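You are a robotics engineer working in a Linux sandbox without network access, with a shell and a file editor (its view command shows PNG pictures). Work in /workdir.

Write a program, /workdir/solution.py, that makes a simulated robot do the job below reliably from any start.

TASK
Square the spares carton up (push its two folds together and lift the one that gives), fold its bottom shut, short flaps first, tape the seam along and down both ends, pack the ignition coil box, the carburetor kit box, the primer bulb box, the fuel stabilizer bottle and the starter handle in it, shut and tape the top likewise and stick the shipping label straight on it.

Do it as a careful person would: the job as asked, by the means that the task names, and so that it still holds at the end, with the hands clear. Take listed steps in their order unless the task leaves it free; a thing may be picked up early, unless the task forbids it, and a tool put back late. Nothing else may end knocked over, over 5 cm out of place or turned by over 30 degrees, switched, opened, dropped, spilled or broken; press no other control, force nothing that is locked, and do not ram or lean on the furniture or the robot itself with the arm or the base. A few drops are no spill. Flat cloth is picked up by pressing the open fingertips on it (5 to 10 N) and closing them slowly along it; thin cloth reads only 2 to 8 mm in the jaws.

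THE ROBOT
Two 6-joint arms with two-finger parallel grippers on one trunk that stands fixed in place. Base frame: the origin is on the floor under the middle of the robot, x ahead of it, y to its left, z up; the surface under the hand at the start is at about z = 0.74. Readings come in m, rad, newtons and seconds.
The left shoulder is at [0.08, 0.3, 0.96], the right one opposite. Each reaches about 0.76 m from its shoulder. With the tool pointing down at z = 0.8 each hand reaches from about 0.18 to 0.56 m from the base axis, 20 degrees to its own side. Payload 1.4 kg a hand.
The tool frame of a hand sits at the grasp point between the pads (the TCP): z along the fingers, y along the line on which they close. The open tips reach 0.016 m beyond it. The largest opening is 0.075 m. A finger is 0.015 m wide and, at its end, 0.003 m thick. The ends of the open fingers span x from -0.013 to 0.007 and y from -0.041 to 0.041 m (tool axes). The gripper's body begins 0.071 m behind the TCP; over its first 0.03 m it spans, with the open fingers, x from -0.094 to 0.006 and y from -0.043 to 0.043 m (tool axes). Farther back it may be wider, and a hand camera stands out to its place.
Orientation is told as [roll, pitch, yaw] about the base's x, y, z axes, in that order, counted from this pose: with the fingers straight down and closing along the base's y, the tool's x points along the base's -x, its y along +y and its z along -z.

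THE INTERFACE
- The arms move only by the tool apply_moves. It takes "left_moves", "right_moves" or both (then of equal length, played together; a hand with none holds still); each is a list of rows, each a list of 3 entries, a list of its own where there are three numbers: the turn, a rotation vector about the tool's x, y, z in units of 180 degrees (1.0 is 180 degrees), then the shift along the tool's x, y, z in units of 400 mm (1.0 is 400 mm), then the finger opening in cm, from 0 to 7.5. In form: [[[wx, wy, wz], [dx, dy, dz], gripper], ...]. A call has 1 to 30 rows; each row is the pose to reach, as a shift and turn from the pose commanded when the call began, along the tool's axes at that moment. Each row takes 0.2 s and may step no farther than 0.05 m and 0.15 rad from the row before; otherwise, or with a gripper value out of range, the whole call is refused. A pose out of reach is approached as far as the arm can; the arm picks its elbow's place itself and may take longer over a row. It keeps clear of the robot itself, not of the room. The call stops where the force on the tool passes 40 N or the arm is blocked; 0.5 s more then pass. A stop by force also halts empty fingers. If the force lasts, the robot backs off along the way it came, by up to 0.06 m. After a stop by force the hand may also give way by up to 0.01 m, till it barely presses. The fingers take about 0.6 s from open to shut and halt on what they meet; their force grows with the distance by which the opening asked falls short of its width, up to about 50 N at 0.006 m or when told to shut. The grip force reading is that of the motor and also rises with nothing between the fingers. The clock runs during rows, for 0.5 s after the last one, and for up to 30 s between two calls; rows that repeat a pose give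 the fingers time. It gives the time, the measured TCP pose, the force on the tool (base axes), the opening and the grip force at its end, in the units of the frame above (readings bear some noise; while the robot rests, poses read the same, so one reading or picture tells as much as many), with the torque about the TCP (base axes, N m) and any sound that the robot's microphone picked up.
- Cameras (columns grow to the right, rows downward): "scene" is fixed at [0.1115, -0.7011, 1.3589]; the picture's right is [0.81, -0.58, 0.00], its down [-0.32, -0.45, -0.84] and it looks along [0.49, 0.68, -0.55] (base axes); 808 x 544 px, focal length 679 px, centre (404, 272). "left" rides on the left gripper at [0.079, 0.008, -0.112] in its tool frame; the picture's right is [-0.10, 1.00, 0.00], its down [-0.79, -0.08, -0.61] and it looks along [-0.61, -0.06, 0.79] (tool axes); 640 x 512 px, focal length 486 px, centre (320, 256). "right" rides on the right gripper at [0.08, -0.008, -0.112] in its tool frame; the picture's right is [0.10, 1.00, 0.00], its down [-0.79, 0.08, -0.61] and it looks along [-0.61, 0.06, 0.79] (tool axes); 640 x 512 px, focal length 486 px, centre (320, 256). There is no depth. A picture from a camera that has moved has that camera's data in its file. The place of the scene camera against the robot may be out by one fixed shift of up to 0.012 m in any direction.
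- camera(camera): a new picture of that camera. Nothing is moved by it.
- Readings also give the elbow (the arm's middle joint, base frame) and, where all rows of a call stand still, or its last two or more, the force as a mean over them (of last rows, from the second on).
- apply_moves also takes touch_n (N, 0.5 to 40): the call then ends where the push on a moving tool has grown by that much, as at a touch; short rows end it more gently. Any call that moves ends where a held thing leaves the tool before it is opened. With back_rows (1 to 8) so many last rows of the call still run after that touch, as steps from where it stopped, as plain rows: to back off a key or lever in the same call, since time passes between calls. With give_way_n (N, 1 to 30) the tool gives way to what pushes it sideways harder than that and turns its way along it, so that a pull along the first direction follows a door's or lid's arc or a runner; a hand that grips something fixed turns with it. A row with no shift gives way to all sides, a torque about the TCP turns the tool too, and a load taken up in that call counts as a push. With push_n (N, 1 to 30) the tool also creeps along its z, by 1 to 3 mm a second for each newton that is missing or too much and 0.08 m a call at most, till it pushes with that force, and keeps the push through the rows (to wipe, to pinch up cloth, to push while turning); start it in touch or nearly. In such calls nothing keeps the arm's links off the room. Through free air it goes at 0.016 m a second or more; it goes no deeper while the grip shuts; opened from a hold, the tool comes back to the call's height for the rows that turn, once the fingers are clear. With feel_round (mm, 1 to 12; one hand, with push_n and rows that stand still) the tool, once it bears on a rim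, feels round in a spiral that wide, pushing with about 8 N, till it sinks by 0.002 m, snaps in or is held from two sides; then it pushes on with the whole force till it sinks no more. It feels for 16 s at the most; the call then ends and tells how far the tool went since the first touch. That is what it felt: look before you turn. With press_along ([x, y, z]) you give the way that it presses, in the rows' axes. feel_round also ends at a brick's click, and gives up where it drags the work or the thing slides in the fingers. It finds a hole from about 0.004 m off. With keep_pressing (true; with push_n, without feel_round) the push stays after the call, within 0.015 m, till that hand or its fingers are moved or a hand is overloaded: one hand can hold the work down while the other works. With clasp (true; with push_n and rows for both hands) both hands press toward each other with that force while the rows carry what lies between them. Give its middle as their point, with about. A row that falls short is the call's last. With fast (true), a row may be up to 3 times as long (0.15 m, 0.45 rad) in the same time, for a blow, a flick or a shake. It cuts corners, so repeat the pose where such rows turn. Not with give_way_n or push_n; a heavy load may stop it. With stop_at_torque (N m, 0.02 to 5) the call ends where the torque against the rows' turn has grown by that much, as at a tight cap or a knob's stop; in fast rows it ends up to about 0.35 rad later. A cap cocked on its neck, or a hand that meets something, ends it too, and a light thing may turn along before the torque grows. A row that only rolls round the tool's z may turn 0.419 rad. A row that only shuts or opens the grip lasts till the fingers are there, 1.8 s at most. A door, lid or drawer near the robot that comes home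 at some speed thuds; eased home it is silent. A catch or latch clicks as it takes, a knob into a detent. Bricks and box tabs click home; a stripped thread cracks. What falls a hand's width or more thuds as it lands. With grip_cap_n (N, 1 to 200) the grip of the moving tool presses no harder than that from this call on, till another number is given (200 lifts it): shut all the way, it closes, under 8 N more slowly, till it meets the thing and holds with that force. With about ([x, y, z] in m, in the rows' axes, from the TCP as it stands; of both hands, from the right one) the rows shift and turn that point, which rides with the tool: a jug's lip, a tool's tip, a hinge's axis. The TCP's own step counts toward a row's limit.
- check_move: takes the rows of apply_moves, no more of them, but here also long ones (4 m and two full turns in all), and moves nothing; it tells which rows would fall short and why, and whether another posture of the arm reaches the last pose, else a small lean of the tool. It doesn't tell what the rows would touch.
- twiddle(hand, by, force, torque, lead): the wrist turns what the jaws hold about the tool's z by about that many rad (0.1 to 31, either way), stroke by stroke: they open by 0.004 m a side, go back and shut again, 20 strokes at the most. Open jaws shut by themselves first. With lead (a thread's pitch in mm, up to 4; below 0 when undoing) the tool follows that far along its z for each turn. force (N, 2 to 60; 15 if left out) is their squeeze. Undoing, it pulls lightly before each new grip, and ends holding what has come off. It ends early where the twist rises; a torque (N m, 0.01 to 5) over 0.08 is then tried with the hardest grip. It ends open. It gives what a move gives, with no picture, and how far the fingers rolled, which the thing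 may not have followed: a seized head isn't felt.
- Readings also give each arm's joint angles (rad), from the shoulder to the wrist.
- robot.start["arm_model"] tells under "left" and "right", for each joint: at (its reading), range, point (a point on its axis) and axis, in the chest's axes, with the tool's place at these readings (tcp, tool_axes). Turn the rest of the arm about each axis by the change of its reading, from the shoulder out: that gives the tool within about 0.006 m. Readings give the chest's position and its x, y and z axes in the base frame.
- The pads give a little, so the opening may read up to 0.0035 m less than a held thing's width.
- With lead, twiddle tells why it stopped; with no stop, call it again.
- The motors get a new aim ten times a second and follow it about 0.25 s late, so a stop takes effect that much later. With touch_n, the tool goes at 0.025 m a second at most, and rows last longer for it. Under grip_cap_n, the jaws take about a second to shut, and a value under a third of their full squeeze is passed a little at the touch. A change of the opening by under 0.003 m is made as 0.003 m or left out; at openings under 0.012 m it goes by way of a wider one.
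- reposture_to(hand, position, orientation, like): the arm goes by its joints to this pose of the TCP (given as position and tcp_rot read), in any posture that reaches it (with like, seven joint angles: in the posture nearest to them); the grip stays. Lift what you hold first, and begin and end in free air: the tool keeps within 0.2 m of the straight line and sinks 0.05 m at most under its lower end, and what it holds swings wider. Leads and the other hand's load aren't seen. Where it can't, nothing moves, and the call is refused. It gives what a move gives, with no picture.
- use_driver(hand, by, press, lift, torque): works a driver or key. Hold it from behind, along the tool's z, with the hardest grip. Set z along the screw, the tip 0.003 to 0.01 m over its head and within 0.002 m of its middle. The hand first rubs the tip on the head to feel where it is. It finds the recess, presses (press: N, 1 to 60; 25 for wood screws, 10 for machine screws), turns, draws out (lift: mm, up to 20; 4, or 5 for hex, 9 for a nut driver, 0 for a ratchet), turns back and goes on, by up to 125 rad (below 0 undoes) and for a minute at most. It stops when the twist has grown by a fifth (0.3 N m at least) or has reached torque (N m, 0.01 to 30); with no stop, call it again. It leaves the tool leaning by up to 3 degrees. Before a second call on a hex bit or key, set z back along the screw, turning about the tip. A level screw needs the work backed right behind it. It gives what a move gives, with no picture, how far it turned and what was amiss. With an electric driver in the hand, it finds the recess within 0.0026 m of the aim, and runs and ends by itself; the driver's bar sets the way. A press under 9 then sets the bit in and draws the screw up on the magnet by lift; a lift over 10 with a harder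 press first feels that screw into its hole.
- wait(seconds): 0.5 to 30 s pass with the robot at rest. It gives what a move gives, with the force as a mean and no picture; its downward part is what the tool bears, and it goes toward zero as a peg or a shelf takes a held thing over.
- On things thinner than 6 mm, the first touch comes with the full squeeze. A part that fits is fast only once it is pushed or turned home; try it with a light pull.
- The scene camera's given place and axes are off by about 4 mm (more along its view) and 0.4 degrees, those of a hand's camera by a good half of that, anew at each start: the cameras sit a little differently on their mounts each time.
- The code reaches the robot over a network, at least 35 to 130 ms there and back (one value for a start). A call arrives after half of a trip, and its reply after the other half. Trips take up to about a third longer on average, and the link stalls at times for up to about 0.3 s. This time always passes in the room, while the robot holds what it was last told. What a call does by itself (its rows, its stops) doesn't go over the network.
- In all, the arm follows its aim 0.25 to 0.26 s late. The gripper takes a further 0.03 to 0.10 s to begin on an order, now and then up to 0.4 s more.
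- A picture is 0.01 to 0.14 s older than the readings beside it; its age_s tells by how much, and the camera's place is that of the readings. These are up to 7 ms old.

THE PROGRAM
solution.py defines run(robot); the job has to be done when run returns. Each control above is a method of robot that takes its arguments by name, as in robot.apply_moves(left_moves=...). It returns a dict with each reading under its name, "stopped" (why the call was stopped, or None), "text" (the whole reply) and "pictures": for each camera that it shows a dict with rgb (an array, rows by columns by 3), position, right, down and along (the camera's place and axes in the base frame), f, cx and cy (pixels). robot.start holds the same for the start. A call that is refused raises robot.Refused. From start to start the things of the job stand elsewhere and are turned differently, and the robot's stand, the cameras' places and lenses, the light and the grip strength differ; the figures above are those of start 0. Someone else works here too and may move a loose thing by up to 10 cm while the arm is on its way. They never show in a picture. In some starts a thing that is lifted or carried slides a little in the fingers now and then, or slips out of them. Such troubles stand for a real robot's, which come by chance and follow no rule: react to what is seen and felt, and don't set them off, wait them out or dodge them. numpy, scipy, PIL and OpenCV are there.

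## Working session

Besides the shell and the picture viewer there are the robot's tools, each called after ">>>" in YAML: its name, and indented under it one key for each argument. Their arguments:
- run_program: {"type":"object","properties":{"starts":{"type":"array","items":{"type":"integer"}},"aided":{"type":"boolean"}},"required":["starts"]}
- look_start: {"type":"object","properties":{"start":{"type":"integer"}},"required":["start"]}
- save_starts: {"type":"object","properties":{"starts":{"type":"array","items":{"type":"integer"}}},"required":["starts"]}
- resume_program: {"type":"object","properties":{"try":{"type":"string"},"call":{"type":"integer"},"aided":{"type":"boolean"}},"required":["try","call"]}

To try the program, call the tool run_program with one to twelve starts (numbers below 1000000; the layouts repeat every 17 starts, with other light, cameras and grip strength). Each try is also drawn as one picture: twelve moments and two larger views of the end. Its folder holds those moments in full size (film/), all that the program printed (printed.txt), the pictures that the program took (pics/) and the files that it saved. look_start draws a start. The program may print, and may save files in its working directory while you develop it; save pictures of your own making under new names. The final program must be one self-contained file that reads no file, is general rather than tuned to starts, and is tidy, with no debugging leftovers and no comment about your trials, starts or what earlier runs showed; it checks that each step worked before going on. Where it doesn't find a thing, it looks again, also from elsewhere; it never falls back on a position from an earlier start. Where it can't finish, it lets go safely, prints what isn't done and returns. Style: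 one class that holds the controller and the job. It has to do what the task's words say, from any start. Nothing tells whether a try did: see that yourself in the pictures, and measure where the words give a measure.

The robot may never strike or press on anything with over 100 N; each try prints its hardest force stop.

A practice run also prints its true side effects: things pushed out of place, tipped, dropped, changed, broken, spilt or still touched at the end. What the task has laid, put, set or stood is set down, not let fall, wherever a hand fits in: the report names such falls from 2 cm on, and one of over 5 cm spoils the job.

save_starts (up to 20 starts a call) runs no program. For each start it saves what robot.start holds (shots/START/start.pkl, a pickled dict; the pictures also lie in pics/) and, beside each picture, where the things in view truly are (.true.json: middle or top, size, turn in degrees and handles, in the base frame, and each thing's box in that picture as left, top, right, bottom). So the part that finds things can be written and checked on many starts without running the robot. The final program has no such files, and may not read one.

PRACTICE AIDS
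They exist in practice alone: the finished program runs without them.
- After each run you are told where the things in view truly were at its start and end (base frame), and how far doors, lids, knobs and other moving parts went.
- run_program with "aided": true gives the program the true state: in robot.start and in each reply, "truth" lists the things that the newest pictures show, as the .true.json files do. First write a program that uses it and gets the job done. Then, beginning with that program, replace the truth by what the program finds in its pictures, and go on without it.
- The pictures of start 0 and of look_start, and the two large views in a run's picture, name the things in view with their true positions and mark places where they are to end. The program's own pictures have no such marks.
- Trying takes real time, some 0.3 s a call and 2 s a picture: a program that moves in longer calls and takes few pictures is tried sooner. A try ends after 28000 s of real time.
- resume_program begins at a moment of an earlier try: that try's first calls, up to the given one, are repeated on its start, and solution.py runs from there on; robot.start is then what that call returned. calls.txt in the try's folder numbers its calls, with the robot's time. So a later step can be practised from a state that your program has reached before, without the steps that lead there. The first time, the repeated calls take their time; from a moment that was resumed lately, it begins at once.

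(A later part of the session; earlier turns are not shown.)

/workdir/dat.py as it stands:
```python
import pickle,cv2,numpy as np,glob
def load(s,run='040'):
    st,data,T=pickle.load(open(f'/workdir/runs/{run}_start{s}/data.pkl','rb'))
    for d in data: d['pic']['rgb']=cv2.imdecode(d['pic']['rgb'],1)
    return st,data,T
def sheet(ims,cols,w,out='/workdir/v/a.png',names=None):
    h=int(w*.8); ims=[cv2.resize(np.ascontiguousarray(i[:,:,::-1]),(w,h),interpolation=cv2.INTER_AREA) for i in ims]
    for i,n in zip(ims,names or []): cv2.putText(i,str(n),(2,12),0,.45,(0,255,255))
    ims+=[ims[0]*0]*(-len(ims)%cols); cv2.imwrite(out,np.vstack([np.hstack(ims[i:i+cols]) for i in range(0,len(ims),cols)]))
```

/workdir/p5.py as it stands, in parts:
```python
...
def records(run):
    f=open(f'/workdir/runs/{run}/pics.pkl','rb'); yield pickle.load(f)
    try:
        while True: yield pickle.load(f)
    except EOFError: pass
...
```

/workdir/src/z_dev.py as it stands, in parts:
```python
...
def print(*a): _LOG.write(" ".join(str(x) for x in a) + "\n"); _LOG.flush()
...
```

```bash
cd /workdir && cat src/f_arrange.py
```

```text
    # ------------------------------------------------------------ handling things

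    def take(self, h, name, grasp):
        """Grips a thing from above and lifts it."""
        ware, expected = WARES[name], jaw_width(name, grasp)
        self.approach(h, name, (grasp[0] + 0.065 * self.things[name].axes[2], grasp[1]), min(7.5, 100 * expected + 2.5))
        p, R = gripping(self.things[name], grasp)
        self.move({h: [(p + 0.024 * UP, R)]}, speed=0.08)
        self.settle(h, within=0.002)
        self.move({h: [(p,)]}, speed=0.04, hold=1)
        self.settle(h, within=0.002)
        self.nudge(h, grip=0, hold=5, strict=False, grip_cap_n=ware.squeeze)
        print("   grip", name[:7], self.reading[h + "_width"], self.reading[h + "_grasp_force"])  #D
        thing, width = self.things[name], self.reading[h + "_width"]
        if not -0.006 < width - expected < 0.004:
            self.move({h: [(p, R), (p, R, min(7.5, 100 * width + 2.5))]}, speed=0.04, hold=3, strict=False)
            self.astray = name, h
            if name in SPARES and min(abs(width - ware.size[1:])) < 0.003:
                self.things[name] = lying(name, thing.origin, about(UP, heading(thing.axes[:, 0])) @ about(X, 90 * (thing.axes[2, 2] > 0.5)))
            raise RuntimeError(f"the {name} wasn't gripped as it should be")
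        self.homes.setdefault(name, self.things.pop(name))
        self.hold(h, name, grasp)
        self.nudge(h, 0.01 * UP, speed=0.03)
        self.nudge(h, 0.05 * UP, speed=0.08)
        self.see_held(h)

    def put(self, h, goal, rise=0.06):
        """Sets what a hand holds down from above."""
        hand, name = self.hand[h], self.hand[h].load
        self.travel(h, *gripping(altered(goal, origin=goal.origin + rise * UP), hand.grasp))
        self.see_held(h)
        if rise > 0.06:
            self.check_carton()
        p, R = gripping(goal, hand.grasp)
        for height, speed in ((rise, 0.08), (0.02, 0.08)):
            self.move({h: [(p + height * UP, R)]}, speed=speed)
            self.settle(h, within=0.002)
        self.move({h: [(p + 0.004 * UP,)]}, speed=0.04)
        hand.weight = 0.0
        self.move({h: [(p, R, None, -0.5 * UP)]}, speed=0.03, hold=1)
        self.rep(h)  #D
        along = level(heading(R[:, 0]))
        self.nudge(h, along * ((p + R @ hand.contact - self.point(h)) @ along), speed=0.03, hold=1)
        self.rep(h)  #D
        opening, out = 100 * jaw_width(name, hand.grasp) + 0.9, 0.03 * unit(UP - R[:, 1] * R[2, 1] * (abs(R[2, 1]) > 0.5))
        self.hold(h)
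        del self.homes[name]
        self.things[name] = lying(name, goal.origin, about(UP, heading(goal.axes[:, 0])), lowest(moved(SHAPES[name], goal.origin, goal.axes)))
        self.nudge(h, grip=opening, push=ZERO, hold=3)
        self.move({h: [(p + out,)]}, speed=0.05)
        self.move({h: [(p + out + (rise - 0.03) * UP,)]})

    def plan_move(self, name, goal, rise=0.06, leans=(0,)):
        """Which hand takes a spare to the goal, with which grasp, and how it lands there; None if neither can."""
        spare, thing, plans = SPARES[name], self.things[name], []
        way, end, tilt, ahead, lean, pitch = np.array(list(product(
            (0, 180), (0, 180), (-40, -30, -20, -15, -10, -5, 0, 10, 20, 30, 40), np.unique(np.linspace(*spare.stretch, 5)),
            leans, (0, 7, -7) if len(leans) > 1 else (0,)))).T
        G = about(UP, way) @ about(Y, -tilt) @ about(X, 180)
        g = np.outer(ahead, X) + max(0.005, spare.size[2] - 0.019) * UP - G @ TIP
        A = goal.axes @ about(X, lean) @ about(Y, pitch) @ about(UP, end)
        o = goal.origin + np.outer(np.abs(A[:, 2, :2]) @ spare.size[:2] / 2, UP)
        boxes, table = self.obstacles(name)[1:], FURNITURE[:1]
        take, put = (thing.origin + g @ thing.axes.T, thing.axes @ G), (o + np.einsum("nij,nj->ni", A, g), A @ G)
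        costs = 8 * abs(ahead - np.mean(spare.stretch)) + abs(lean) / 100 + abs(tilt) / 300 + abs(pitch) / 50
        for h in HANDS:
            slack = 0.01 * level(heading(thing.origin - COLUMN * vec(1, SIDE[h], 1)))
            stages = [(p + shift, R, boxes, table) for (p, R), shifts in (
                (put, (ZERO, rise / 3 * UP, rise * UP)), (take, (ZERO, 0.065 * UP + slack))) for shift in shifts]
            k, worth = self.best(h, stages, costs, 100 * spare.width + 0.5)
            if k is not None:
                plans.append(SimpleNamespace(hand=h, grasp=(g[k], G[k]), goal=make_thing(o[k], A[k]), rise=rise, worth=worth))
                print("   move plan", name[:7], h, way[k], end[k], tilt[k], ahead[k], lean[k], pitch[k], round(worth, 2))  #D
        return max(plans, key=lambda plan: plan.worth, default=None)

    def transfer(self, name, plan):
        self.park(OTHER[plan.hand])
        self.take(plan.hand, name, plan.grasp)
        self.put(plan.hand, plan.goal, plan.rise)

    # ------------------------------------------------------------ making room

    def on_table(self, points):
        """How far inside the table's edge points lie."""
        centre, axes, half = self.table
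        return (half - np.abs((points - centre) @ axes))[..., :2].min(-1)

    def fixtures(self):
        """The things on the table that mustn't be pushed."""
        return self.obstacles("carton", *SPARES)[len(FURNITURE):]

    def choose_places(self):
        """Where the carton is to stand: across the robot for most work, and slanted for the long flaps and the tape."""
        def worth(place, usual):
            room = min(box_distance(place.origin, self.fixtures()).min() - 0.175, self.on_table(place.origin) - 0.09, 0)
            return 3 * room - norm(place.origin[:2] - usual)

        def taping_worth(place):
            p, R = zip(*gun_poses(GUN_GRASP, place), *gun_poses(GUN_GRASP, altered(place, origin=place.origin - FLAP * UP)))
            ease = self.ease("right", np.array(p), np.array(R), 2.2, self.obstacles("carton", "tape gun", *SPARES)).min()
            return worth(place, (0.42, -0.02)) + 0.08 * min(ease, 0.6) - abs(heading(place.axes[:, 0]) - 150) / 1000

        places = [standing(make_carton(vec(x, y, 0), about(UP, 90)))
                  for x, y in product(np.arange(0.37, 0.46, 0.01), np.arange(-0.06, 0.09, 0.02))]
        self.across = max(places, key=lambda place: worth(place, (0.39, 0)))
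        self.hold("right", "tape gun", GUN_GRASP)
        self.slanted = max((shifted(place, (0, 0, twist)) for place, twist in product(places, (48, 54, 60))), key=taping_worth)
        self.hold("right")
        print("   places", self.across.origin, self.slanted.origin, heading(self.slanted.axes[:, 0]))  #D

    def work_zone(self):
        """Where no spare should lie: round the places of the carton, and behind them."""
        return [(self.across.origin + 0.2 * X, np.eye(3), vec(0.2, 0.15, 1))] + [
            box for place in (self.across, self.slanted) for box in disc(place.origin, 0.19, 1)]

    def plan_drag(self, name, thing, half, changes, costs):
        """The best way to slide a thing of this half size by one of the changes (x, y, turn), as the changes along it."""
        grid = np.array(list(product(*[np.linspace(-size, size, int(size / 0.015) + 2) for size in half[:2]], [0])))
        grid, shares = grid @ about(UP, heading(thing.axes[:, 0])).T, np.linspace(0, 1, 13)[:, None]
        detours = np.r_[[ZERO], np.random.default_rng(0).normal(0, vec(0.05, 0.05, 15 * changes[:, 2].any()), (40, 3))]
        loose = self.obstacles(name, "tape gun", "label feeder", "leaflet")[len(FURNITURE):]
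        found, least = None, np.inf
        for k in np.argsort(costs):
            if costs[k] < least:
                paths = shares * changes[k] + (1 - np.abs(2 * shares - 1)) * detours[:, None]
                middles = (thing.origin + paths) * vec(1, 1, 0) + (TABLE + 0.008) * UP
                points = middles[:, :, None] + (grid @ about(UP, -paths[..., 2].ravel())).reshape(*paths.shape[:2], -1, 3)
                hard = box_distance(points, self.fixtures()).min((2, 3))
                totals = (costs[k] + norm(detours / vec(0.3, 0.3, 150)) + 0.4 * (box_distance(points, loose).min((1, 2)) < 0.008).sum(1)
                          + 200 * np.maximum(np.minimum(hard[0, 0] - 0.002 + 0.05 * shares.T, 0.02) - hard, 0).max(1)
                          + 100 * np.maximum(0.05 - self.on_table(middles)[:, 4:].min(1), 0))
                if totals.min() < least:
                    found, least = paths[totals.argmin()], totals.min()
        print("   drag plan", name[:7], found[6], found[-1], round(least, 2))  #D
        return found

    def plan_press(self, name, thing, path, options, above=0.05):
        """The tool poses in which the hands press on a thing along its path, or None. An option is {hand: spot from its middle}."""
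        flat, boxes = name == "carton", self.obstacles(name)
        body = panels(thing) if flat else moved(SHAPES[name], thing.origin, thing.axes)
        top, turns = vec(*thing.origin[:2], TABLE + (2.5 * CARD if flat else SPARES[name].size[2])), self.turns[self.turns[:, 2, 2] < -0.4]

        def poses(spot, change, R, rise=0.0):
            return touching(top + vec(*change[:2], rise) + about(UP, change[2]) @ spot, UP, R), R

        def stages_of(option, h):
            stages = []
            for change, rise in [(path[0], above), (path[-1], above)] + [(change, 0) for change in path[::3]]:
                spin = about(UP, change[2])
                stages.append((*poses(option[h], change, turns, rise), boxes, moved(body, top - spin @ top + vec(*change[:2], 0), spin)))
            return stages, 1 + turns[:, 2, 2]

        found, worth = self.share(options, stages_of)
        print("   press", name[:7], found and {h: turns[k][:, 2].round(1) for h, k in found[1].items()}, round(worth, 2))  #D
        return found and {h: [poses(found[0][h], change, turns[k]) for change in path] for h, k in found[1].items()}

    def drag(self, ways, rise):
        """Slides a thing over the table by pressing the fingertips on it; tells whether they have stayed on it."""
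        self.move({h: [(way[0][0] + 0.01 * UP, way[0][1])] for h, way in ways.items()}, speed=0.06)
        self.settle(*ways, within=0.002)
        self.move({h: [way[0], (None, None, None, -7 * UP)] for h, way in ways.items()}, speed=0.04, hold=2)
        self.rep(*ways)  #D
        self.move({h: [(*b, None, 7 * (0.3 * unit(b[0] - a[0]) - UP)) for a, b in zip(way, way[1:])] for h, way in ways.items()},
                  speed=0.05, hold=1, strict=False)
        self.rep(*ways)  #D
        stayed = all(self.pose(h)[0][2] > way[-1][0][2] - 0.014 for h, way in ways.items())
        self.move({h: [(*self.pose(h), None, ZERO), (self.pose(h)[0] + rise * UP,)] for h in ways}, speed=0.06)
        return stayed

    def drag_spare(self, name, path):
        old = self.things[name]
        ways = self.plan_press(name, old, path, [{h: -0.22 * SPARES[name].size[2] * unit(path[1])} for h in HANDS])
        if not ways:
            raise RuntimeError(f"the {name} is out of reach")
        (h, way), = ways.items()
        self.park(OTHER[h])
        self.approach(h, name, ((way[0][0] + 0.05 * UP - old.origin) @ old.axes, old.axes.T @ way[0][1]), 0)
        stayed = self.drag({h: [(p + self.things[name].origin - old.origin, R) for p, R in way]}, 0.05)
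        self.things[name] = shifted(old, path[-1 if stayed else 2])
        self.see(name, h)

    def topple(self, name):
        """Lays a spare flat that stands on a narrow side: grips it by its faces and sets it down leaning, so that it tips over."""
        thing, boxes, plans = self.things[name], self.obstacles(name)[1:], []
        top, middle = max(((c[2] + np.abs(R[2]) @ half, c) for c, R, half in moved(SHAPES[name], thing.origin, thing.axes)), key=lambda pair: pair[0])
        edge = np.cross(thing.axes[:, 2], UP)
        way, tilt = np.array(list(product((0, 180), range(-40, 41, 10)))).T
        R = frame(UP, edge) @ about(UP, way) @ about(Y, -tilt) @ about(X, 180)
        g, G = (vec(*middle[:2], top - 0.017) - R @ TIP - thing.origin) @ thing.axes, thing.axes.T @ R
        for h, spot, lean, twist in product(HANDS, (middle, self.free_spots(name, middle, self.work_zone())[0][0]), (55, -55), (0, 45, -45)):
            goal = lying(name, spot, about(UP, twist) @ about(edge, lean) @ thing.axes)
            stages = [(at.origin + g @ at.axes.T + rise * UP, at.axes @ G, boxes, FURNITURE[:1]) for at in (thing, goal) for rise in (0, 0.065)]
            k, worth = self.best(h, stages, abs(tilt) / 100 + 10 * max(0.08 - box_distance(spot, boxes).min(), 0), 100 * SPARES[name].size[2] + 2)
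            if k is not None:
                plans.append(SimpleNamespace(hand=h, grasp=(g[k], G[k]), goal=goal, rise=0.06, worth=worth))
        if not plans:
            raise RuntimeError(f"the {name} can't be laid flat")
        plan = self.good_enough(plans)
        self.transfer(name, plan)
        self.see(name, plan.hand)

    def free_spots(self, name, near, zone):
        """Handy places for a spare outside the zone, the best first: the place, its bearing from the arm and its cost."""
        side, reach, bearing = np.array(list(product((1, -1), np.arange(0.26, 0.57, 0.05), range(-60, 91, 7)))).T
        spots = np.c_[COLUMN[0] + reach * cos(bearing), side * (COLUMN[1] + reach * sin(bearing)), np.full(len(side), TABLE)]
        room = np.minimum(box_distance(spots, self.obstacles(name)[1:]).min(1), self.on_table(spots) + 0.015)
        costs = (norm(spots - near) + 10 * np.maximum(0.09 - room, 0) + 3 * np.maximum(abs(reach - 0.37) - 0.06, 0)
                 + (box_distance(spots, zone).min(1) < 0.055) + 0.3 * (side < 0) + (norm(spots - near) < 0.03))
        free = [k for k in np.argsort(costs) if room[k] > 0.06]
        if not free:
            raise RuntimeError(f"there is no room for the {name}")
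        return spots[free], (side * bearing)[free], costs[free]

    def bring(self, name, zone):
        """Moves a spare to a handy place outside the zone: carries it where it can be gripped, else drags it."""
        thing = self.things[name]
        if thing.axes[2, 2] < 0.5:
            return self.topple(name)
        spots, bearings, costs = self.free_spots(name, thing.origin, zone)
        for (spot, bearing), twist in product(zip(spots[:8], bearings) if self.plan_move(name, thing) else [], (0, 45, -45)):
            plan = self.plan_move(name, make_thing(spot, about(UP, bearing + twist)))
            if plan and plan.worth > 0:
                return self.transfer(name, plan)
        return self.drag_spare(name, self.plan_drag(name, thing, SPARES[name].size / 2, (spots - thing.origin) * vec(1, 1, 0), 3 * costs))

    def plan_sliding(self, carton, patience, above):
        """The path on which the flat carton goes to where both hands get at its folds, and where the hands may press on it."""
        goals = np.array([(*carton.origin[:2], heading(carton.axes[:, 0])),
                          *product(np.arange(0.33, 0.46, 0.03), np.arange(-0.06, 0.13, 0.03), range(-125, -54, 10))])
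        changes, costs = wrap(goals - goals[0]), np.abs(wrap(goals - vec(0.38, 0, -85))) @ vec(10, 6, 0.02)
        worths = [self.square_worth(shifted(carton, change)) for change in changes]
        path = self.plan_drag("carton", carton, FLAT, changes, costs - (norm(changes) == 0) / patience + np.interp(worths, (-3, 0, 0.6), (30, 2, 0)))
        options = [{h: 0.09 * SIDE[h] * level(90 + twist - path[-1][2] / 2) for h in HANDS} for twist in (0, 25, -25)]
        if not path.any() or self.plan_press("carton", carton, path, options, above):
            return path, options
        return self.plan_drag("carton", carton, FLAT, changes[1:] * vec(1, 1, 0), costs[1:]), [{h: ZERO} for h in HANDS]

    def clear(self, zone):
        """Takes all spares out of a zone."""
        for _ in range(12):
            inside = [name for name in SPARES if box_distance(
                self.things[name].origin + SPARES[name].balls[:, :3] @ self.things[name].axes.T, zone).min() < SPARES[name].size[2] / 2]
            print("   astray", inside)  #D
            if not inside:
                return
            self.bring(min(inside, key=lambda name: norm(self.things[name].origin - COLUMN)), zone)
        raise RuntimeError("the work place couldn't be cleared")

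    def arrange(self):
        """Clears the work place of spares, and slides the flat carton there."""
        for slides in range(5):
            flat, rise = opened(self.carton, 2.0), 0.04 + WIDTH * sin(self.carton.skew)
            path, options = self.plan_sliding(flat, 1 / (1 + slides), rise)
            zone = [(c.origin, about(UP, heading(c.axes[:, 0])), FLAT + 0.01) for c in (shifted(flat, change) for change in path)]
            origin, axes, _ = zone[-1]
            self.clear(zone[2:] * bool(path.any()) + [(origin - 0.025 * axes[:, 0], axes, FLAT + vec(0.03, 0.01, 0)),
                                                      (origin - FLAT[0] * axes[:, 0], axes, vec(0.1, 0.07, 1))] + self.work_zone())
            if not path.any():
                return
            ways = self.plan_press("carton", flat, path, options, rise)
            if ways:
                self.reach({h: [(way[0][0] + rise * UP, way[0][1], 0)] for h, way in ways.items()})
                self.drag(ways, rise)
                self.carton, self.maybe = shifted(self.carton, path[-1]), [shifted(flat, path[-1]), self.carton]
                self.see_carton()
        raise RuntimeError("the flat carton couldn't be slid to the work place")
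```

```bash
cd /workdir && cat src/f_square.py src/g_job.py
```

```text
    # ------------------------------------------------------------ squaring the carton up

    @staticmethod
    def fold_pose(carton, h, skew, gap=0.0, rise=0.0, push=ZERO):
        """The pose in which a hand's shut tips bear with their leading corner on its fold of the lying carton."""
        along = level(heading(carton.axes[:, 0]))
        tip = walls(carton)[0][0] * vec(1, 1, 0) + (TABLE + rise) * UP
        tip = tip - SIDE[h] * (LENGTH / 2 + 0.003 + gap) * along
        if h == "right":
            tip = tip + WIDTH * (along * cos(skew) + UP * sin(skew)) + 0.0015 * UP
        lean = 66 if h == "right" else np.interp(skew, [45, 95], [60, 50])
        R = frame(SIDE[h] * along * cos(lean) - UP * sin(lean), np.cross(along, UP))
        return tip - R @ TIP, R, 0, push

    @staticmethod
    def top_pose(carton, skew, gap=0.0, force=0.0):
        """The pose in which the left hand's shut tips press on the upper wall of the lying carton."""
        along = level(heading(carton.axes[:, 0]))
        R = frame(along * cos(70) - UP * sin(70), np.cross(along, UP))
        return touching(walls(opened(carton, skew))[0][2] + (CARD / 2 + gap) * UP, UP, R), R, 0, -force * UP

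    def square_worth(self, carton):
        boxes, worths = self.obstacles("carton", *SPARES)[1:], []
        for h in HANDS:
            poses = [self.fold_pose(carton, h, *stage) for stage in ((0, 0.015), (0, 0.035, 0.05), (45,), (103,), (103, 0.03, 0.03))]
            p, R, _, _ = zip(*poses + [self.top_pose(carton, *stage) for stage in ((90, 0.03), (145,))] * (h == "left"))
            worths.append(self.ease(h, np.array(p), np.array(R), 0, boxes).min())
        return min(worths)

    def square(self, rise, force):
        """Pushes the folds together, lifts the right one, and bends the walls past square so that they stay."""
        carton, off = self.carton, {h: np.zeros(3) for h in HANDS}
        along = level(heading(carton.axes[:, 0]))
        across, skew = np.cross(UP, along), carton.skew if carton.skew > 8 else 2

        def at(h, *args, **options):
            p, *rest = self.fold_pose(carton, h, *args, **options)
            return p + off[h], *rest

        def miss(h, skew):
            p, R = at(h, skew)[:2]
            return self.point(h) - p - R @ TIP

        def lift(skews, speed):
            """Takes the right fold along its arc, and tells whether it has come along."""
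            ways = {"left": [], "right": []}
            for skew in skews:
                wall = along * cos(skew) + UP * sin(skew)
                push = np.interp(skew, [2, 12], [0, 2]) * np.cross(wall, across) - wall * np.interp(skew, [20, 70, 100], [force, 10, 14])
                ways["left"].append(at("left", skew, push=-along * (push @ along) - 4 * UP))
                ways["right"].append(at("right", skew, push=push))
            self.move(ways, speed=speed)
            spot = WIDTH * wall + miss("right", skew) - along * (miss("left", 0) @ along)
            off["right"] -= 0.3 * across * (spot @ across)
            print("   lift %d: r %.4f skew %.0f" % (skew, norm(spot), np.degrees(np.arctan2(spot[2], spot @ along))), self.felt("right").round(1), (1e3 * miss("left", 0)).round(1))  #D
            return abs(np.hypot(spot @ along, spot[2]) - WIDTH) < 0.011

        self.reach({h: [at(h, skew, 0.015, 0.03)] for h in HANDS})
        self.maybe = [opened(carton, angle) for angle in (2, 22, 45, 87)]
        self.move({h: [at(h, skew, 0.014, 0.004)] for h in HANDS}, speed=0.06)
        self.move({h: [at(h, skew, 0.014, -0.005 * (h == "right"), -4 * UP * (h == "left" or skew < 8))] for h in HANDS}, speed=0.03, hold=2)
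        if skew < 8:
            off["right"][2] = miss("right", 0)[2] + rise - WIDTH * sin(skew)
        self.move({"left": [at("left", 0, 0.004, push=along - 4 * UP)], "right": [at("right", skew, 0.008)]}, speed=0.03, hold=1)
        self.settle("right", within=0.001)
        self.move({"left": [at("left", 0, push=4 * along - 4 * UP)], "right": [at("right", skew, -0.014)]}, speed=0.02, hold=1)
        self.rep()  #D
        for h in HANDS:
            off[h] += along * (miss(h, skew) @ along)
        steps = [([skew], 0.02)] + [(np.arange(max(a, skew), b + 1, 5), speed) for a, b, speed in (
            (5, 10, 0.015), (15, 25, 0.03), (30, 45, 0.05), (50, 70, 0.06), (75, 100, 0.05)) if b > skew]
        if abs((off["right"] - off["left"]) @ along) < 0.016 and all(lift(*step) for step in steps):
            off["right"][2] = 0.002
            self.move({"right": [at("right", 103, push=-14 * UP)]}, speed=0.05, hold=1)
            self.trace("handover")  #D
            self.move({"left": [at("left", 100, 0.02, 0.018), at("left", 100, 0.045, 0.05)]})
            self.carton = opened(shifted(carton, off["right"] * vec(1, 1, 0)), 103.0)
            self.bend_over()
        else:
            self.move({h: [(None, None, None, ZERO), (self.aim(h)[0] - 0.03 * SIDE[h] * along + 0.02 * UP,)] for h in HANDS}, speed=0.05)

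    def bend_over(self):
        """The left hand takes the leaning walls over from the right one, and presses them on till they stay square."""
        carton = self.carton
        self.travel("left", *self.top_pose(carton, 103, 0.025)[:3])
        self.move({"left": [self.top_pose(carton, 103), self.top_pose(carton, 105, 0, 10)]}, speed=0.05)
        self.trace("alone")  #D
        forces = np.interp(range(110, 146, 5), [110, 130], [13, 6])
        self.move({"left": [self.top_pose(carton, skew, 0, force) for skew, force in zip(range(110, 146, 5), forces)],
                   "right": [(*self.pose("right"), 0, ZERO), self.fold_pose(carton, "right", 103, 0.015, 0.02)]}, speed=0.05)
        self.trace("over")  #D
        self.wait(2)
        self.move({"left": [self.top_pose(carton, skew, 0, 2) for skew in range(140, 94, -5)] + [self.top_pose(carton, 90, 0.03)]}, speed=0.05)
        self.carton = opened(carton, 87.0)

    def square_up(self):
        for rise, force in ((0.0065, 18), (0.0045, 19), (0.0075, 20), (0.002, 20)) * 2:
            if self.carton.skew > 75:
                return
            self.arrange()
            self.square(rise, force)
            self.see_carton()
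        raise RuntimeError("the carton doesn't open")

    # ------------------------------------------------------------ the carton

    def plan_carry(self, start, goal):
        """How both hands clasp the carton by two walls and take it to the goal: their ways and the plan's worth.

        A carton that is tipped is clasped a little above its weight's middle, so that it hangs as it is to stand."""
        spin = rotvec_of(goal.axes @ start.axes.T)
        count = 2 + int(np.degrees(norm(spin)) / 8)
        cartons = [standing(start, origin=start.origin + (goal.origin - start.origin) * f, axes=turn(spin * f) @ start.axes)
                   for f in np.linspace(0, 1, count)]
        cartons = [start] + [altered(c, origin=c.origin + 0.014 * UP) for c in cartons] + [goal]
        around, lean, flip, roll = np.array(list(product(range(0, 360, 6), (52, 58, 64, 70), (0, 180), (0, 18, -18)))).T
        turns, boxes = about(X, around) @ about(Y, -lean) @ about(Y, -90) @ about(UP, 90 + flip + roll), self.obstacles("carton")
        costs = abs(lean - 62) / 60 + abs(roll) / 50
        pivot = (0.012 * goal.axes[2] + 0.011 * UP * len(start.taped)) * (start.axes[2] @ goal.axes[2] < 0.5)

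        def poses(normal, carton, gap, rows=slice(None)):
            R = carton.axes @ frame(UP, normal) @ turns[rows]
            spot = pivot + normal * (np.abs(normal) @ vec(LENGTH, WIDTH, 0) / 2 + CARD + gap)
            return touching(carton.origin + carton.axes @ spot, carton.axes @ normal, R), R

        def stages_of(option, h):
            some = [(start, 0.025), (goal, 0.025)] + [(c, 0) for c in [start, goal] + cartons[1:-1:3] + cartons[-2:-1]]
            return [(*poses(option[h], c, gap), boxes, panels(c)) for c, gap in some], costs + 0.3 * abs(option[h][1])

        normals = [n for n in (X, -X, Y, -Y) if max(abs(c.axes[2] @ n) for c in (start, goal)) < 0.3
                   and (start.axes + goal.axes)[1] @ n > 0.3]
        found, worth = self.share([{h: SIDE[h] * normal for h in HANDS} for normal in normals], stages_of)
        if found is None:
            return SimpleNamespace(worth=worth, goal=goal)
        normal, picks = found[0]["left"], found[1]
        steps = [(start, 0.025, 0), (start, 0, 0)] + [(c, 0, 7 if normal[0] else 5.5) for c in cartons] + [(goal, 0, 0), (goal, 0.025, 0)]
        ways = {h: [(*poses(normal * SIDE[h], c, gap, k), 0, -squeeze * SIDE[h] * c.axes @ normal) for c, gap, squeeze in steps]
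                for h, k in picks.items()}
        return SimpleNamespace(worth=worth, goal=goal, ways=ways,
                               note=(normal, {h: (around[k], lean[k], flip[k], roll[k]) for h, k in picks.items()}),  #D
                               )

    def carry(self, plan):
        print("   carry", plan.goal.origin[:2], round(heading(plan.goal.axes[:, 0])), plan.goal.axes[:, 2].round(), round(plan.worth, 2), str(plan.note).replace("np.int64", ""))  #D
        self.reach(plan.ways)
        self.maybe = [plan.goal]
        for rows, speed, hold in ((slice(1, 3), 0.05, 1), (slice(3, -3), 0.1, 0), (slice(-3, None), 0.05, 0)):
            self.move({h: way[rows] for h, way in plan.ways.items()}, speed=speed, hold=hold)
        self.carton, self.maybe = plan.goal, [self.carton]
        self.see_carton()

    @staticmethod
    def good_enough(plans):
        """The first plan that is at ease, else the best."""
        seen = []
        for plan in plans:
            seen.append(plan)
            if plan.worth > 0.35:
                break
        return max(seen, key=lambda plan: plan.worth)

    def stand(self, end, place):
        """Stands the carton at a work place with this end up: tips it as often as it takes, and turns it.

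        Where it hasn't followed a turn, the next turn is wider."""
        def at(origin, bearing, tip=0):
            return standing(carton, origin=origin, axes=about(UP, wrap(bearing - now, 180)) @ carton.axes @ about(X, tip))

        lag = 0
        for _ in range(8):
            carton, bearing = self.carton, heading(place.axes[:, 0])
            rise, now = (2 * end - 1) * carton.axes[2, 2], heading(carton.axes[:, 0])
            if rise > 0.9 and abs(wrap(bearing - now, 180)) < 8 and norm((carton.origin - place.origin)[:2]) < 0.02:
                return
            tips = [tip for tip in (90, -90) if (2 * end - 1) * (carton.axes @ about(X, tip))[2, 2] > rise + 0.5]
            if tips:
                spots = [self.across.origin + vec(x, y, 0) for y, x in product((0, 0.035, -0.035), (0, -0.025, 0.025))]
                tips.sort(key=lambda tip: (at(spots[0], 90, tip).axes @ at(spots[0], 90).axes.T)[2, 0])
                tipped = self.good_enough(altered(self.plan_carry(at(spot, 90), at(spot, 90, tip)), spot=spot)
                                          for spot, tip in product(spots, tips))
                there = abs(wrap(now - 90, 180)) < 5 and norm((carton.origin - tipped.spot)[:2]) < 0.012
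                goals = [tipped.goal] + [at(tipped.spot, 90)] * (not there)
            else:
                goals = [at(place.origin, bearing + lag)] + [at(place.origin, now + wrap(bearing - now, 180) / 2)] * bool(
                    abs(wrap(bearing - now, 180)) > 20)
            plan = self.good_enough(self.plan_carry(carton, goal) for goal in goals)
            if plan.worth == -np.inf:
                raise RuntimeError("the carton can't be clasped")
            self.carry(plan)
            lag = np.clip(wrap(heading(plan.goal.axes[:, 0]) - heading(self.carton.axes[:, 0]), 180), -15, 15) * (abs(
                wrap(heading(self.carton.axes[:, 0]) - now, 180)) < 8)
        raise RuntimeError("the carton didn't come to stand as it should")

    # ------------------------------------------------------------ the flaps

    def plan_flap(self, h, carton, end, wall, stages, radius, side, aside, fence):
        """How a hand bears on a flap, from outside (side 1) or from inside (-1).

        A stage gives the flap's angle (None: at rest), the tips' gap from it and their distance from the hinge."""
        turns, follow = np.concatenate([self.turns] * 2), np.repeat([0.0, 0.3], len(self.turns))
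        rest, boxes = carton.flaps[end, wall], self.obstacles("carton") + fence
        head_on = np.abs(turns[:, :, 2] @ walls(carton)[2][wall])

        def poses(rows, angle, gap=0.0, out=radius):
            angle = rest if angle is None else angle
            inner = max(angle, 0) if side > 0 else angle
            hinge, edge, face = flap_frame(carton, end, wall, inner)
            R = turn(np.outer(follow[rows], np.radians(inner) * np.cross(face, edge))) @ turns[rows]
            point = hinge + FLAP * flap_frame(carton, end, wall, angle)[1] - (FLAP - out) * edge
            return touching(point + side * (CARD / 2 + gap) * face + aside * walls(carton)[1][wall % 2], side * face, R), R, side * face

        def at(angle, gap=0.0, out=radius, force=0.0):
            p, R, face = poses(slice(k, k + 1), angle, gap, out)
            return p[0], R[0], 0, -face * force

        k, worth = self.best(h, [(*poses(slice(None), *stage)[:2], boxes,
                                  panels(bent(carton, end, [wall], rest if stage[0] is None else stage[0]))) for stage in stages],
                             0.2 * (1 + side * turns[:, :, 2] @ flap_frame(carton, end, wall, side * 60)[2])
                             + 8 * np.maximum(head_on - 0.45, 0) * (rest < 25))
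        return SimpleNamespace(hand=h, end=end, wall=wall, side=side, radius=radius, at=at, worth=worth, fresh=abs(rest) < 15, angle=rest,
                               force=CREASE[wall % 2] / radius)

    def plan_flaps(self, end, flaps, stages, radii, side=1, asides=(0,)):
        """Each hand's work on the flap of its side. The arms keep to their sides of the carton's middle."""
        middle, along, inward, _ = walls(self.carton)
        near, far = sorted(flaps, key=lambda i: -middle[i][1])
        fence = [(self.carton.origin, frame(UP, inward[near]), vec(0.001, 0.4 if flaps == SHORT else 0.15, 0.6))]
        works = [max((self.plan_flap(h, self.carton, end, wall, stages, radius, side, aside, fence) for aside in asides),
                     key=lambda work: work.worth) for h, wall, radius in zip(HANDS, (near, far), radii)]
        print("   plans", [round(float(work.worth), 2) for work in works])  #D
        if min(work.worth for work in works) == -np.inf:
            raise RuntimeError("the flaps are out of reach")
        return works

    def sweep(self, works, goal):
        """Pushes flaps on step by step, each time with the force that the last step took; tells whether they got there."""
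        for step in range(12):
            ways, gains = {}, []
            for work in works:
                angles = work.angle + work.side * np.arange(-20, 50, 1.5)
                misses = np.array([p + R @ TIP for p, R, *_ in map(work.at, angles)]) - self.point(work.hand)
                now = angles[np.argmin(norm(misses))]
                felt = self.felt(work.hand) @ work.at(now, force=1)[3]
                print("   sweep", work.hand, round(now), "off %.3f" % norm(misses).min(), "f %.1f" % felt, self.felt(work.hand).round(1))  #D
                left = work.side * (goal - now)
                if work.fresh and (step == 2 and felt < 0.35 * work.force or norm(misses).min() > 0.0135):
                    return False
                if left > 3:
                    force = np.clip(felt, 0.5 * work.force, 1.4 * work.force)
                    ways[work.hand] = [work.at(now + work.side * min(22, left + 3) * f / 3, force=force) for f in (1, 2, 3)]
                    gains.append(work.side * (now - work.angle))
                work.angle = now
            if not ways or step > 1 and max(gains) < 2.5:
                break
            self.move(ways, speed=0.07, strict=False)
        return all(work.side * (goal - work.angle) < 12 for work in works)

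    def let_spring(self, works, seconds):
        """Holds the flaps till their creases have set, lets them spring back and looks which of them have been bent."""
        self.trace("bent")  #D
        self.wait(seconds)
        self.move({work.hand: [work.at(work.angle * f) for f in np.linspace(0.95, 0.5, 5)] + [work.at(0.45 * work.angle, 0.015)]
                   for work in works}, speed=0.06)
        states = [self.carton]
        for work in works:
            states = [bent(state, work.end, [work.wall], 0.58 * work.angle) for state in states] + states
        self.carton, *self.maybe = states
        self.see_carton()

    def splay(self, end, flaps, angle):
        """Bends two opposite flaps out."""
        stages = [(None, 0.012), (None, 0.012, FLAP + 0.02), (-18,), (angle / 2,), (angle,)]
        works = self.plan_flaps(end, flaps, stages, (0.056, 0.056), -1, (0, 0.02, -0.02))
        self.reach({work.hand: [work.at(*stages[1])] for work in works})
        self.move({work.hand: [work.at(*stages[0]), work.at(None)] for work in works}, speed=0.06)
        self.settle(*HANDS, within=0.003)
        self.sweep(works, angle)
        self.let_spring(works, 4)

    def fold(self, end, flaps):
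        """Bends two opposite flaps in at once, so that each hand takes up the other's push; tells whether both came.

        Where one has been bent already, its hand pins the carton down by it while the other is bent."""
        radii = (0.06, 0.051) if flaps == LONG else (0.055, 0.055)
        works = self.plan_flaps(end, flaps, [(90,), (45,), (0,), (None, 0.004), (None, 0.02)], radii)
        self.reach({work.hand: [work.at(None, 0.02)] for work in works})
        self.move({work.hand: [work.at(None)] for work in works}, speed=0.05)
        self.settle(*HANDS, within=0.003)
        behind, ahead = sorted(works, key=lambda work: work.angle)
        if ahead.angle > max(behind.angle, 0) + 25:
            self.sweep([ahead], 90)
            self.nudge(ahead.hand, push=5 * walls(self.carton)[2][ahead.wall] - 15 * UP)
            done = self.sweep([behind], 90)
        else:
            done = self.sweep(works, 90)
        self.let_spring(works, 4 if flaps == LONG and done else 0.5)
        return done and self.carton.flaps[end, flaps].min() > 25

    def crease(self, end):
        """Bends both short flaps on into the carton, so far that they spring back only till they lie level."""
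        angle = 152 if end == BOTTOM else 145
        works = self.plan_flaps(end, SHORT, [(angle,), (90,), (None,), (None, 0.02)], (0.05, 0.05), asides=(0, 0.02, -0.02))
        self.reach({work.hand: [work.at(None, 0.02)] for work in works})
        self.move({work.hand: [work.at(None)] for work in works}, speed=0.06)
        done = self.sweep(works, 90) and self.sweep(works, angle)
        self.let_spring(works, 10)
        return done

    def shut_short(self, end):
        """Folds the short flaps in; where they stay up, the long ones are bent out of their way."""
        self.stand(end, self.across)
        if self.carton.flaps[end, SHORT].min() < 30 and not self.fold(end, SHORT):
            if self.carton.flaps[end, SHORT].max() < 25:
                self.stand(end, self.slanted)
                self.splay(end, LONG, -35)
            raise RuntimeError("the short flaps didn't go down")
        if not self.crease(end):
            raise RuntimeError("the short flaps didn't go down far enough")

    def shut_long(self, end):
        self.stand(end, self.slanted)
        if not self.fold(end, LONG):
            if self.failures and self.carton.flaps[end, LONG].max() < 15:
                self.shut_short(end)
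            raise RuntimeError("the long flaps didn't go down")
```

```bash
cd /workdir && cat src/h_tape.py; cat p16.sh; cat p16.py 2>/dev/null | head -60; cat sub.py la.sh
```

```text
    # ------------------------------------------------------------ taping

    def hold_flaps(self, end, force=15.0):
        """The left hand's open fingers lay both long flaps down, near the end at which the tape will arrive."""
        top, along = seam(self.carton)
        R = frame(-along * sin(38) - UP * cos(38), along)
        way = [(touching(top + 0.068 * along + (0.056 * cos(a) + gap) * UP, UP, R), R, min(7.5, 200 * (0.076 - 0.056 * sin(a))),
                -UP * push) for a, gap, push in [(35, 0.035, 0), (35, 0.005, 0)] + [(a, 0, (a - 40) / 5) for a in range(45, 91, 9)]]
        self.travel("left", *way[0][:3])
        self.check_carton()
        self.maybe = [self.carton]
        self.move({"left": way[1:] + [(None, None, None, -force * UP)]}, speed=0.04, hold=2)
        flaps = self.carton.flaps.copy()
        flaps[end] = 90
        self.carton = altered(self.carton, flaps=flaps)

    def tape(self, end):
        """Tapes a seam, puts the gun back and looks at the tape."""
        if end not in self.sealed:
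            self.roll_tape(end)
        self.park("left")
        if "tape gun" in self.homes:
            if not self.hand["right"].load:
                self.take("right", "tape gun", GUN_GRASP)
            self.put("right", self.homes["tape gun"])
        if not self.tape_is_whole(end):
            self.sealed.discard(end)
            raise RuntimeError("the tape has a gap, or doesn't hold the flaps down")
        self.runs = 0

    def tape_is_whole(self, end):
        """Whether the flaps stay down, and the tape, which is of a deeper colour than the card, shows all along its way."""
        pictures = self.see_carton()
        if self.carton.flaps[end, LONG].min() < 75:
            return False
        self.carton = altered(bent(self.carton, end, range(4), 90), taped={*self.carton.taped, end})
        (top, along), (far, over, near) = seam(self.carton), tape_way(self.carton)
        for h, (spot, normal) in (("right", far[1:]), ("left", near[::2])):
            pictures += self.view(h, spot, 0.3, facing=normal)
        cells = [(spot - down * UP, normal) for spot, normal in (far[1:], near[::2]) for down in (0, 0.02)]
        cells += [(top + x * along, UP) for x in np.linspace(-0.096, 0.096, 11)]
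        depths = [tape_depth(pictures, *cell, np.cross(UP, along), self.obstacles("carton")) for cell in cells]
        print("   tape", f"#{self.n}", np.round(depths, 2))  #D
        return not any(depth < 0.13 for depth in depths)

    def roll_tape(self, end):
        """Rolls the tape on from end to end and cuts it, while the left hand holds the flaps and the carton.

        The roller goes round the edges without pressing, or it would shoot over them. The tape is heard to rip off
        the roll while it is being laid, and to snap when it is cut."""
        self.stand(end, self.slanted)
        self.park("left")
        self.take("right", "tape gun", GUN_GRASP)
        self.hold_flaps(end)
        self.trace("held")  #D
        (top, along), (far, over, near) = seam(self.carton), tape_way(self.carton)
        across, aside = np.cross(UP, along), (0, 0, 0.007, -0.007)[self.runs % 4]
        shift = aside * across - 0.004 * UP

        def at(spot, normal, gap=0.0, force=0.0, drag=0.0, lean=None):
            p, R = gun_pose(GUN_GRASP, self.carton, spot, normal, gap, lean)
            return p + shift, R, 0, drag * np.cross(across, normal) - force * normal

        def backed(way, **options):
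            self.move({"right": way, "left": [(None, None, None, -14 * UP - 0.7 * w[3] * vec(1, 1, 0)) for w in way]},
                      strict=False, **options)

        def touched(spot, normal):
            """How far along the face the roller is from a spot on it; the shift takes up how far it is off its line."""
            off = self.point("right") - shift - spot - ROLLER_RADIUS * normal
            print(f"   #{self.n} run {(spot + off - top) @ along:.3f} {(spot + off - top)[2]:.3f} n {off @ normal * 1e3:.1f} side {(off + shift) @ across * 1e3:.1f} Fn {-self.felt('right') @ normal:.1f} drag {self.felt('right') @ np.cross(across, normal):.1f} sh {(1e3 * shift).round()}")  #D
            shift[:] += 0.8 * normal * np.clip(off @ normal, -0.008, 0.008) - 0.4 * across * ((off + shift) @ across - aside)
            return off @ np.cross(across, normal)

        def land(spot, normal):
            self.settle("right", within=0.002)
            backed([at(spot, normal, 0.004), at(spot, normal, 0, ROLLER_FORCE)], speed=0.03, hold=2)
            touched(spot, normal)
            backed([at(spot, normal, 0, ROLLER_FORCE)], hold=2)

        def roll(goal, normal):
            """Rolls on in steps till it is near the goal, the harder the longer it sticks; gives the spot reached."""
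            onward, before, urge = np.cross(across, normal), -9, 0
            for _ in range(20):
                run = touched(goal, normal)
                if run > -0.004:
                    return goal + run * onward
                before, urge = run, (urge + 1) * (run < before + 0.004)
                step = min(0.03, 0.002 - run)
                backed([at(goal + (run + step * f / 3) * onward, normal, 0, ROLLER_FORCE, 1 + min(urge, 6)) for f in (1, 2, 3)], speed=0.05)
            raise RuntimeError("the tape gun doesn't roll on")

        def finish(face, following):
            (_, last, normal), (first, _, onward) = face, following
            spot, edge = roll(last, normal), last + BRINK * onward
            backed([at(spot, normal), at(spot, normal, 0.006), *[at(edge, normal * cos(a) + onward * sin(a), 0.006) for a in (0, 30, 60, 90)],
                    at(first, onward, 0.006)], speed=0.04)
            land(first, onward)

        self.travel("right", *at(*far[::2], 0.012)[:3])
        self.see_held("right")  #D
        self.heard, self.runs = "", self.runs + 1
        land(*far[::2])
        self.trace("touch")  #D
        finish(far, over)
        roll(top - 0.02 * along, UP)
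        self.trace("half")  #D
        if "rip" not in self.sounds():
            raise RuntimeError("the tape didn't stick")
        self.hold_aside([self.balls("right", self.solve("right", *pose)[0]) for pose in gun_poses(GUN_GRASP, self.carton)[5:]])
        finish(over, near)
        spot = roll(*near[1:])
        self.sounds()
        for lean in (-35, -30, -25, -20):
            backed([at(spot, along, 0, ROLLER_FORCE, lean=lean)], speed=0.05)
            if "snap" in self.sounds():
                break
        self.sealed.add(end)
        backed([at(spot, along, lean=lean), at(spot, along, 0.03, lean=lean)], speed=0.04)
        self.move({"left": [(None, None, None, ZERO), (self.aim("left")[0] + 0.03 * UP,)]}, speed=0.06)

    def sounds(self):
        """What has been heard since this was last asked."""
        heard, self.heard = self.heard, ""
        return heard

    def hold_aside(self, gun_ways):
        """The left hand leaves the seam, which the tape holds by now, and presses on the carton beside it."""
        (top, along), (p, R) = seam(self.carton), self.aim("left")
        side, boxes = np.cross(along, UP), self.obstacles("carton")
        self.move({"left": [(p, R, None, ZERO), (p + 0.012 * UP,), (p + 0.012 * UP + 0.04 * side - 0.04 * R[:, 2],)]}, speed=0.06)
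        spots = touching(top + 0.055 * side - 0.03 * along, UP, self.turns)
        k, _ = self.best("left", [(spots + rise * UP, self.turns, boxes, panels(self.carton), other)
                                  for rise, other in [(0.03, gun_ways[0])] + [(0, other) for other in gun_ways]],
                         0.5 * (1 + self.turns[:, 2, 2]))
        if k is None:
            raise RuntimeError("the left hand can't hold the carton beside the seam")
        self.travel("left", spots[k] + 0.03 * UP, self.turns[k], 0)
        self.move({"left": [(spots[k],), (None, None, None, -12 * UP)]}, speed=0.05)
#!/bin/bash
a=(); b=(); i=0; for s in "$@"; do if ((i++ % 2)); then b+=($s); else a+=($s); fi; done
(python3 p16.py ${a[@]} > tmp/o1.txt 2>&1 &  python3 p16.py ${b[@]} > tmp/o2.txt 2>&1; wait); cat tmp/o1.txt tmp/o2.txt | sed 's/#1000000//g;s/  */ /g' | cut -c1-${W:-260}
# offline: whole job on the kinematic stand-in from the surveyed state, with ideal seeing
from plot import *
import p5,fake
for s in map(int,sys.argv[1:]):
    P=layout(s); P.table=pickle.load(open(f'tmp/table{s}.pkl','rb')); log=[]; p5.print=lambda *a:log.append(' '.join(map(str,a))); t=time.time()
    F=fake.Fake(vars(p5),s); P.robot=F; P.reading=F.start; P._fake=True; P.failures=0; P.maybe=[]; P.tints={}
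    for h in HANDS: P.arm[h].error=np.zeros(15); P.resync(h)
    p5.FLEX=0*FLEX; p5.STIFFNESS=1e3*STIFFNESS; p5.FRICTION=1e-3*FRICTION
    def approach(h,name,grasp,grip): P.travel(h,*gripping(P.things[name],grasp),grip); F.r[h+'_width']=WARES[name].width if name in WARES else .0003
    def see_carton():
        for h in HANDS:
            if not P.hand[h].load: P.view(h,P.carton.origin,.44)
        return []
    P.approach=approach; P.see_carton=see_carton
    p5.tape_depth=lambda *a:1.; P.check_label=P.check_carton=P.settle=P.rep=P.see=P.see_held=P.trace=P.snap=P.photo=P.save=lambda *a,**k:0
    P.felt=lambda h:P.hand[h].push
    sq=P.square
    def square(*a):
        c=P.carton; sq(*a); P.carton=opened(c,87.)
    P.square=square
    import itertools; snd=itertools.cycle(["rip snap"]); P.sounds=lambda:next(snd); F.r['right_grasp_force']=0
    P.choose_places(); P.work(P.steps()[1:])
    open(f'tmp/fake{s}.txt','w').write('\n'.join(log))
    print(s,'t',P.reading['t'],'cpu %.0f'%(time.time()-t),*[l for l in log if l.startswith(('Trouble','Not','    at'))][:5])
def sub(f,a,b,n=1):
    f='/workdir/src/'+f if '/' not in f and f[1]=='_' else f
    s=open(f).read(); assert a in s,(f,a); open(f,'w').write(s.replace(a,b,n))
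#!/bin/bash
# ./la.sh [include-regex] [width] [run] : logs of all starts of the last run
r=${3:-$(ls -d runs/* | sort | tail -1 | cut -c6-8)}
for d in $(ls -d runs/${r}_* | sort -t t -k3 -n); do echo "--- $d"; grep -E "${1:-.}" $d/log.txt | sed 's/array//g;s/np.float64//g;s/  */ /g' | cut -c1-${2:-130}; done
```

```bash
cd /workdir && grep -n "label" runs/074_start14/log.txt | cut -c1-200 | head -20; sed -n '/label grip/,$p' runs/074_start14/log.txt | cut -c1-200 | head -30; python3 - <<'E'
import p5
for r in p5.records('074_start14')[-30:]:
    if isinstance(r,dict) and 'png' in r and r['n']>915: print(r['n'],r['source'],r['eye'].round(2),end=' | ')
E
sed -n '/label grip/,$p' runs/074_start11/log.txt | cut -c1-200 | head -20
```

```text
4:   find label f #49 -9 5 mm 0.5 deg 0.68 318 | -61 -3 mm -179.1 deg 0.42 321
444:   label plan 80 1 1.29
445:   label plan 70 1 1.29
446:   label plan 60 1 1.29
447:   label plan 50 1 1.29
450:   approach label f -10 6 mm 1.3 deg -> -10 8 mm 1.4 deg dz -6 0.96 112 []
451:   label grip 0.001 53.6 41.8
453:Trouble: the label isn't between the fingers
457:   find label f #935 -5 -11 mm -0.5 deg 0.27 113 | -46 30 mm -161.2 deg 0.16 126
458:   label plan 80 1 1.14
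459:   label plan 70 1 1.19
460:   label plan 60 0 1.27
461:   label plan 50 0 1.26
462:   approach label f -10 8 mm 1.4 deg -> 8 -6 mm -11.4 deg dz -3 0.49 99 []
463:   find label f #942 -32 -10 mm 152.8 deg 0.32 157 | -22 1 mm -10.3 deg 0.28 144
464:   find label f #946 -8 6 mm 1.2 deg 0.26 243 | -8 6 mm 1.4 deg 0.26 244
465:   find label f #950 -14 2 mm -0.8 deg 0.25 412 | -14 2 mm -93.0 deg 0.23 403
466:   find label f #953 -14 3 mm -1.4 deg 0.31 512 | -27 -8 mm -121.5 deg 0.16 521
467:Trouble: the label feeder isn't to be seen
468:    at see:1277 < approach:1288 < take_label:2060 < label:2111 < attempt:2162 #953
   label grip 0.001 53.6 41.8
  STOP 927 ['stopped in row 8 (right hand): the held thing left the tool; the commanded pose is now the measured one']
Trouble: the label isn't between the fingers
    at check_holds:755 < play:798 < play:2258 < move:825 < nudge:842 #927
== trouble #928 at [0.392 0.001 0.79 ] x -96.7 z [-0.  0.  1.] skew 88 bot [? ? ? ?] top [90 ? 90 ?]
   find carton #935 -16 10 -0 mm -4.3 deg sk 89/88 0.90 313
   find label f #935 -5 -11 mm -0.5 deg 0.27 113 | -46 30 mm -161.2 deg 0.16 126
   label plan 80 1 1.14
   label plan 70 1 1.19
   label plan 60 0 1.27
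   label plan 50 0 1.26
   approach label f -10 8 mm 1.4 deg -> 8 -6 mm -11.4 deg dz -3 0.49 99 []
   find label f #942 -32 -10 mm 152.8 deg 0.32 157 | -22 1 mm -10.3 deg 0.28 144
   find label f #946 -8 6 mm 1.2 deg 0.26 243 | -8 6 mm 1.4 deg 0.26 244
   find label f #950 -14 2 mm -0.8 deg 0.25 412 | -14 2 mm -93.0 deg 0.23 403
   find label f #953 -14 3 mm -1.4 deg 0.31 512 | -27 -8 mm -121.5 deg 0.16 521
Trouble: the label feeder isn't to be seen
    at see:1277 < approach:1288 < take_label:2060 < label:2111 < attempt:2162 #953
== trouble #954 unseen
   find carton #961 -16 9 -0 mm -4.4 deg sk 89/88 0.96 309
   find label f #961 -21 -21 mm -53.8 deg 0.35 54 | -1 -17 mm 2.9 deg 0.26 62
   label plan 80 1 1.22
   label plan 70 1 1.0
   label plan 60 0 1.25
   label plan 50 0 1.22
   approach label f -10 8 mm 1.4 deg -> 9 -3 mm -11.2 deg dz -0 0.37 116 []
   find label f #969 -46 0 mm -13.3 deg 0.40 161 | -43 7 mm 85.7 deg 0.37 171
   find label f #973 -12 7 mm 0.7 deg 0.38 252 | -34 4 mm -8.3 deg 0.30 262
   find label f #977 -16 4 mm -5.4 deg 0.31 424 | -41 -0 mm -178.7 deg 0.27 475
   find label f #980 -12 6 mm 0.4 deg 0.34 508 | -37 2 mm 2.0 deg 0.24 528Traceback (most recent call last):
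  File "<stdin>", line 2, in <module>
TypeError: 'generator' object is not subscriptable
```

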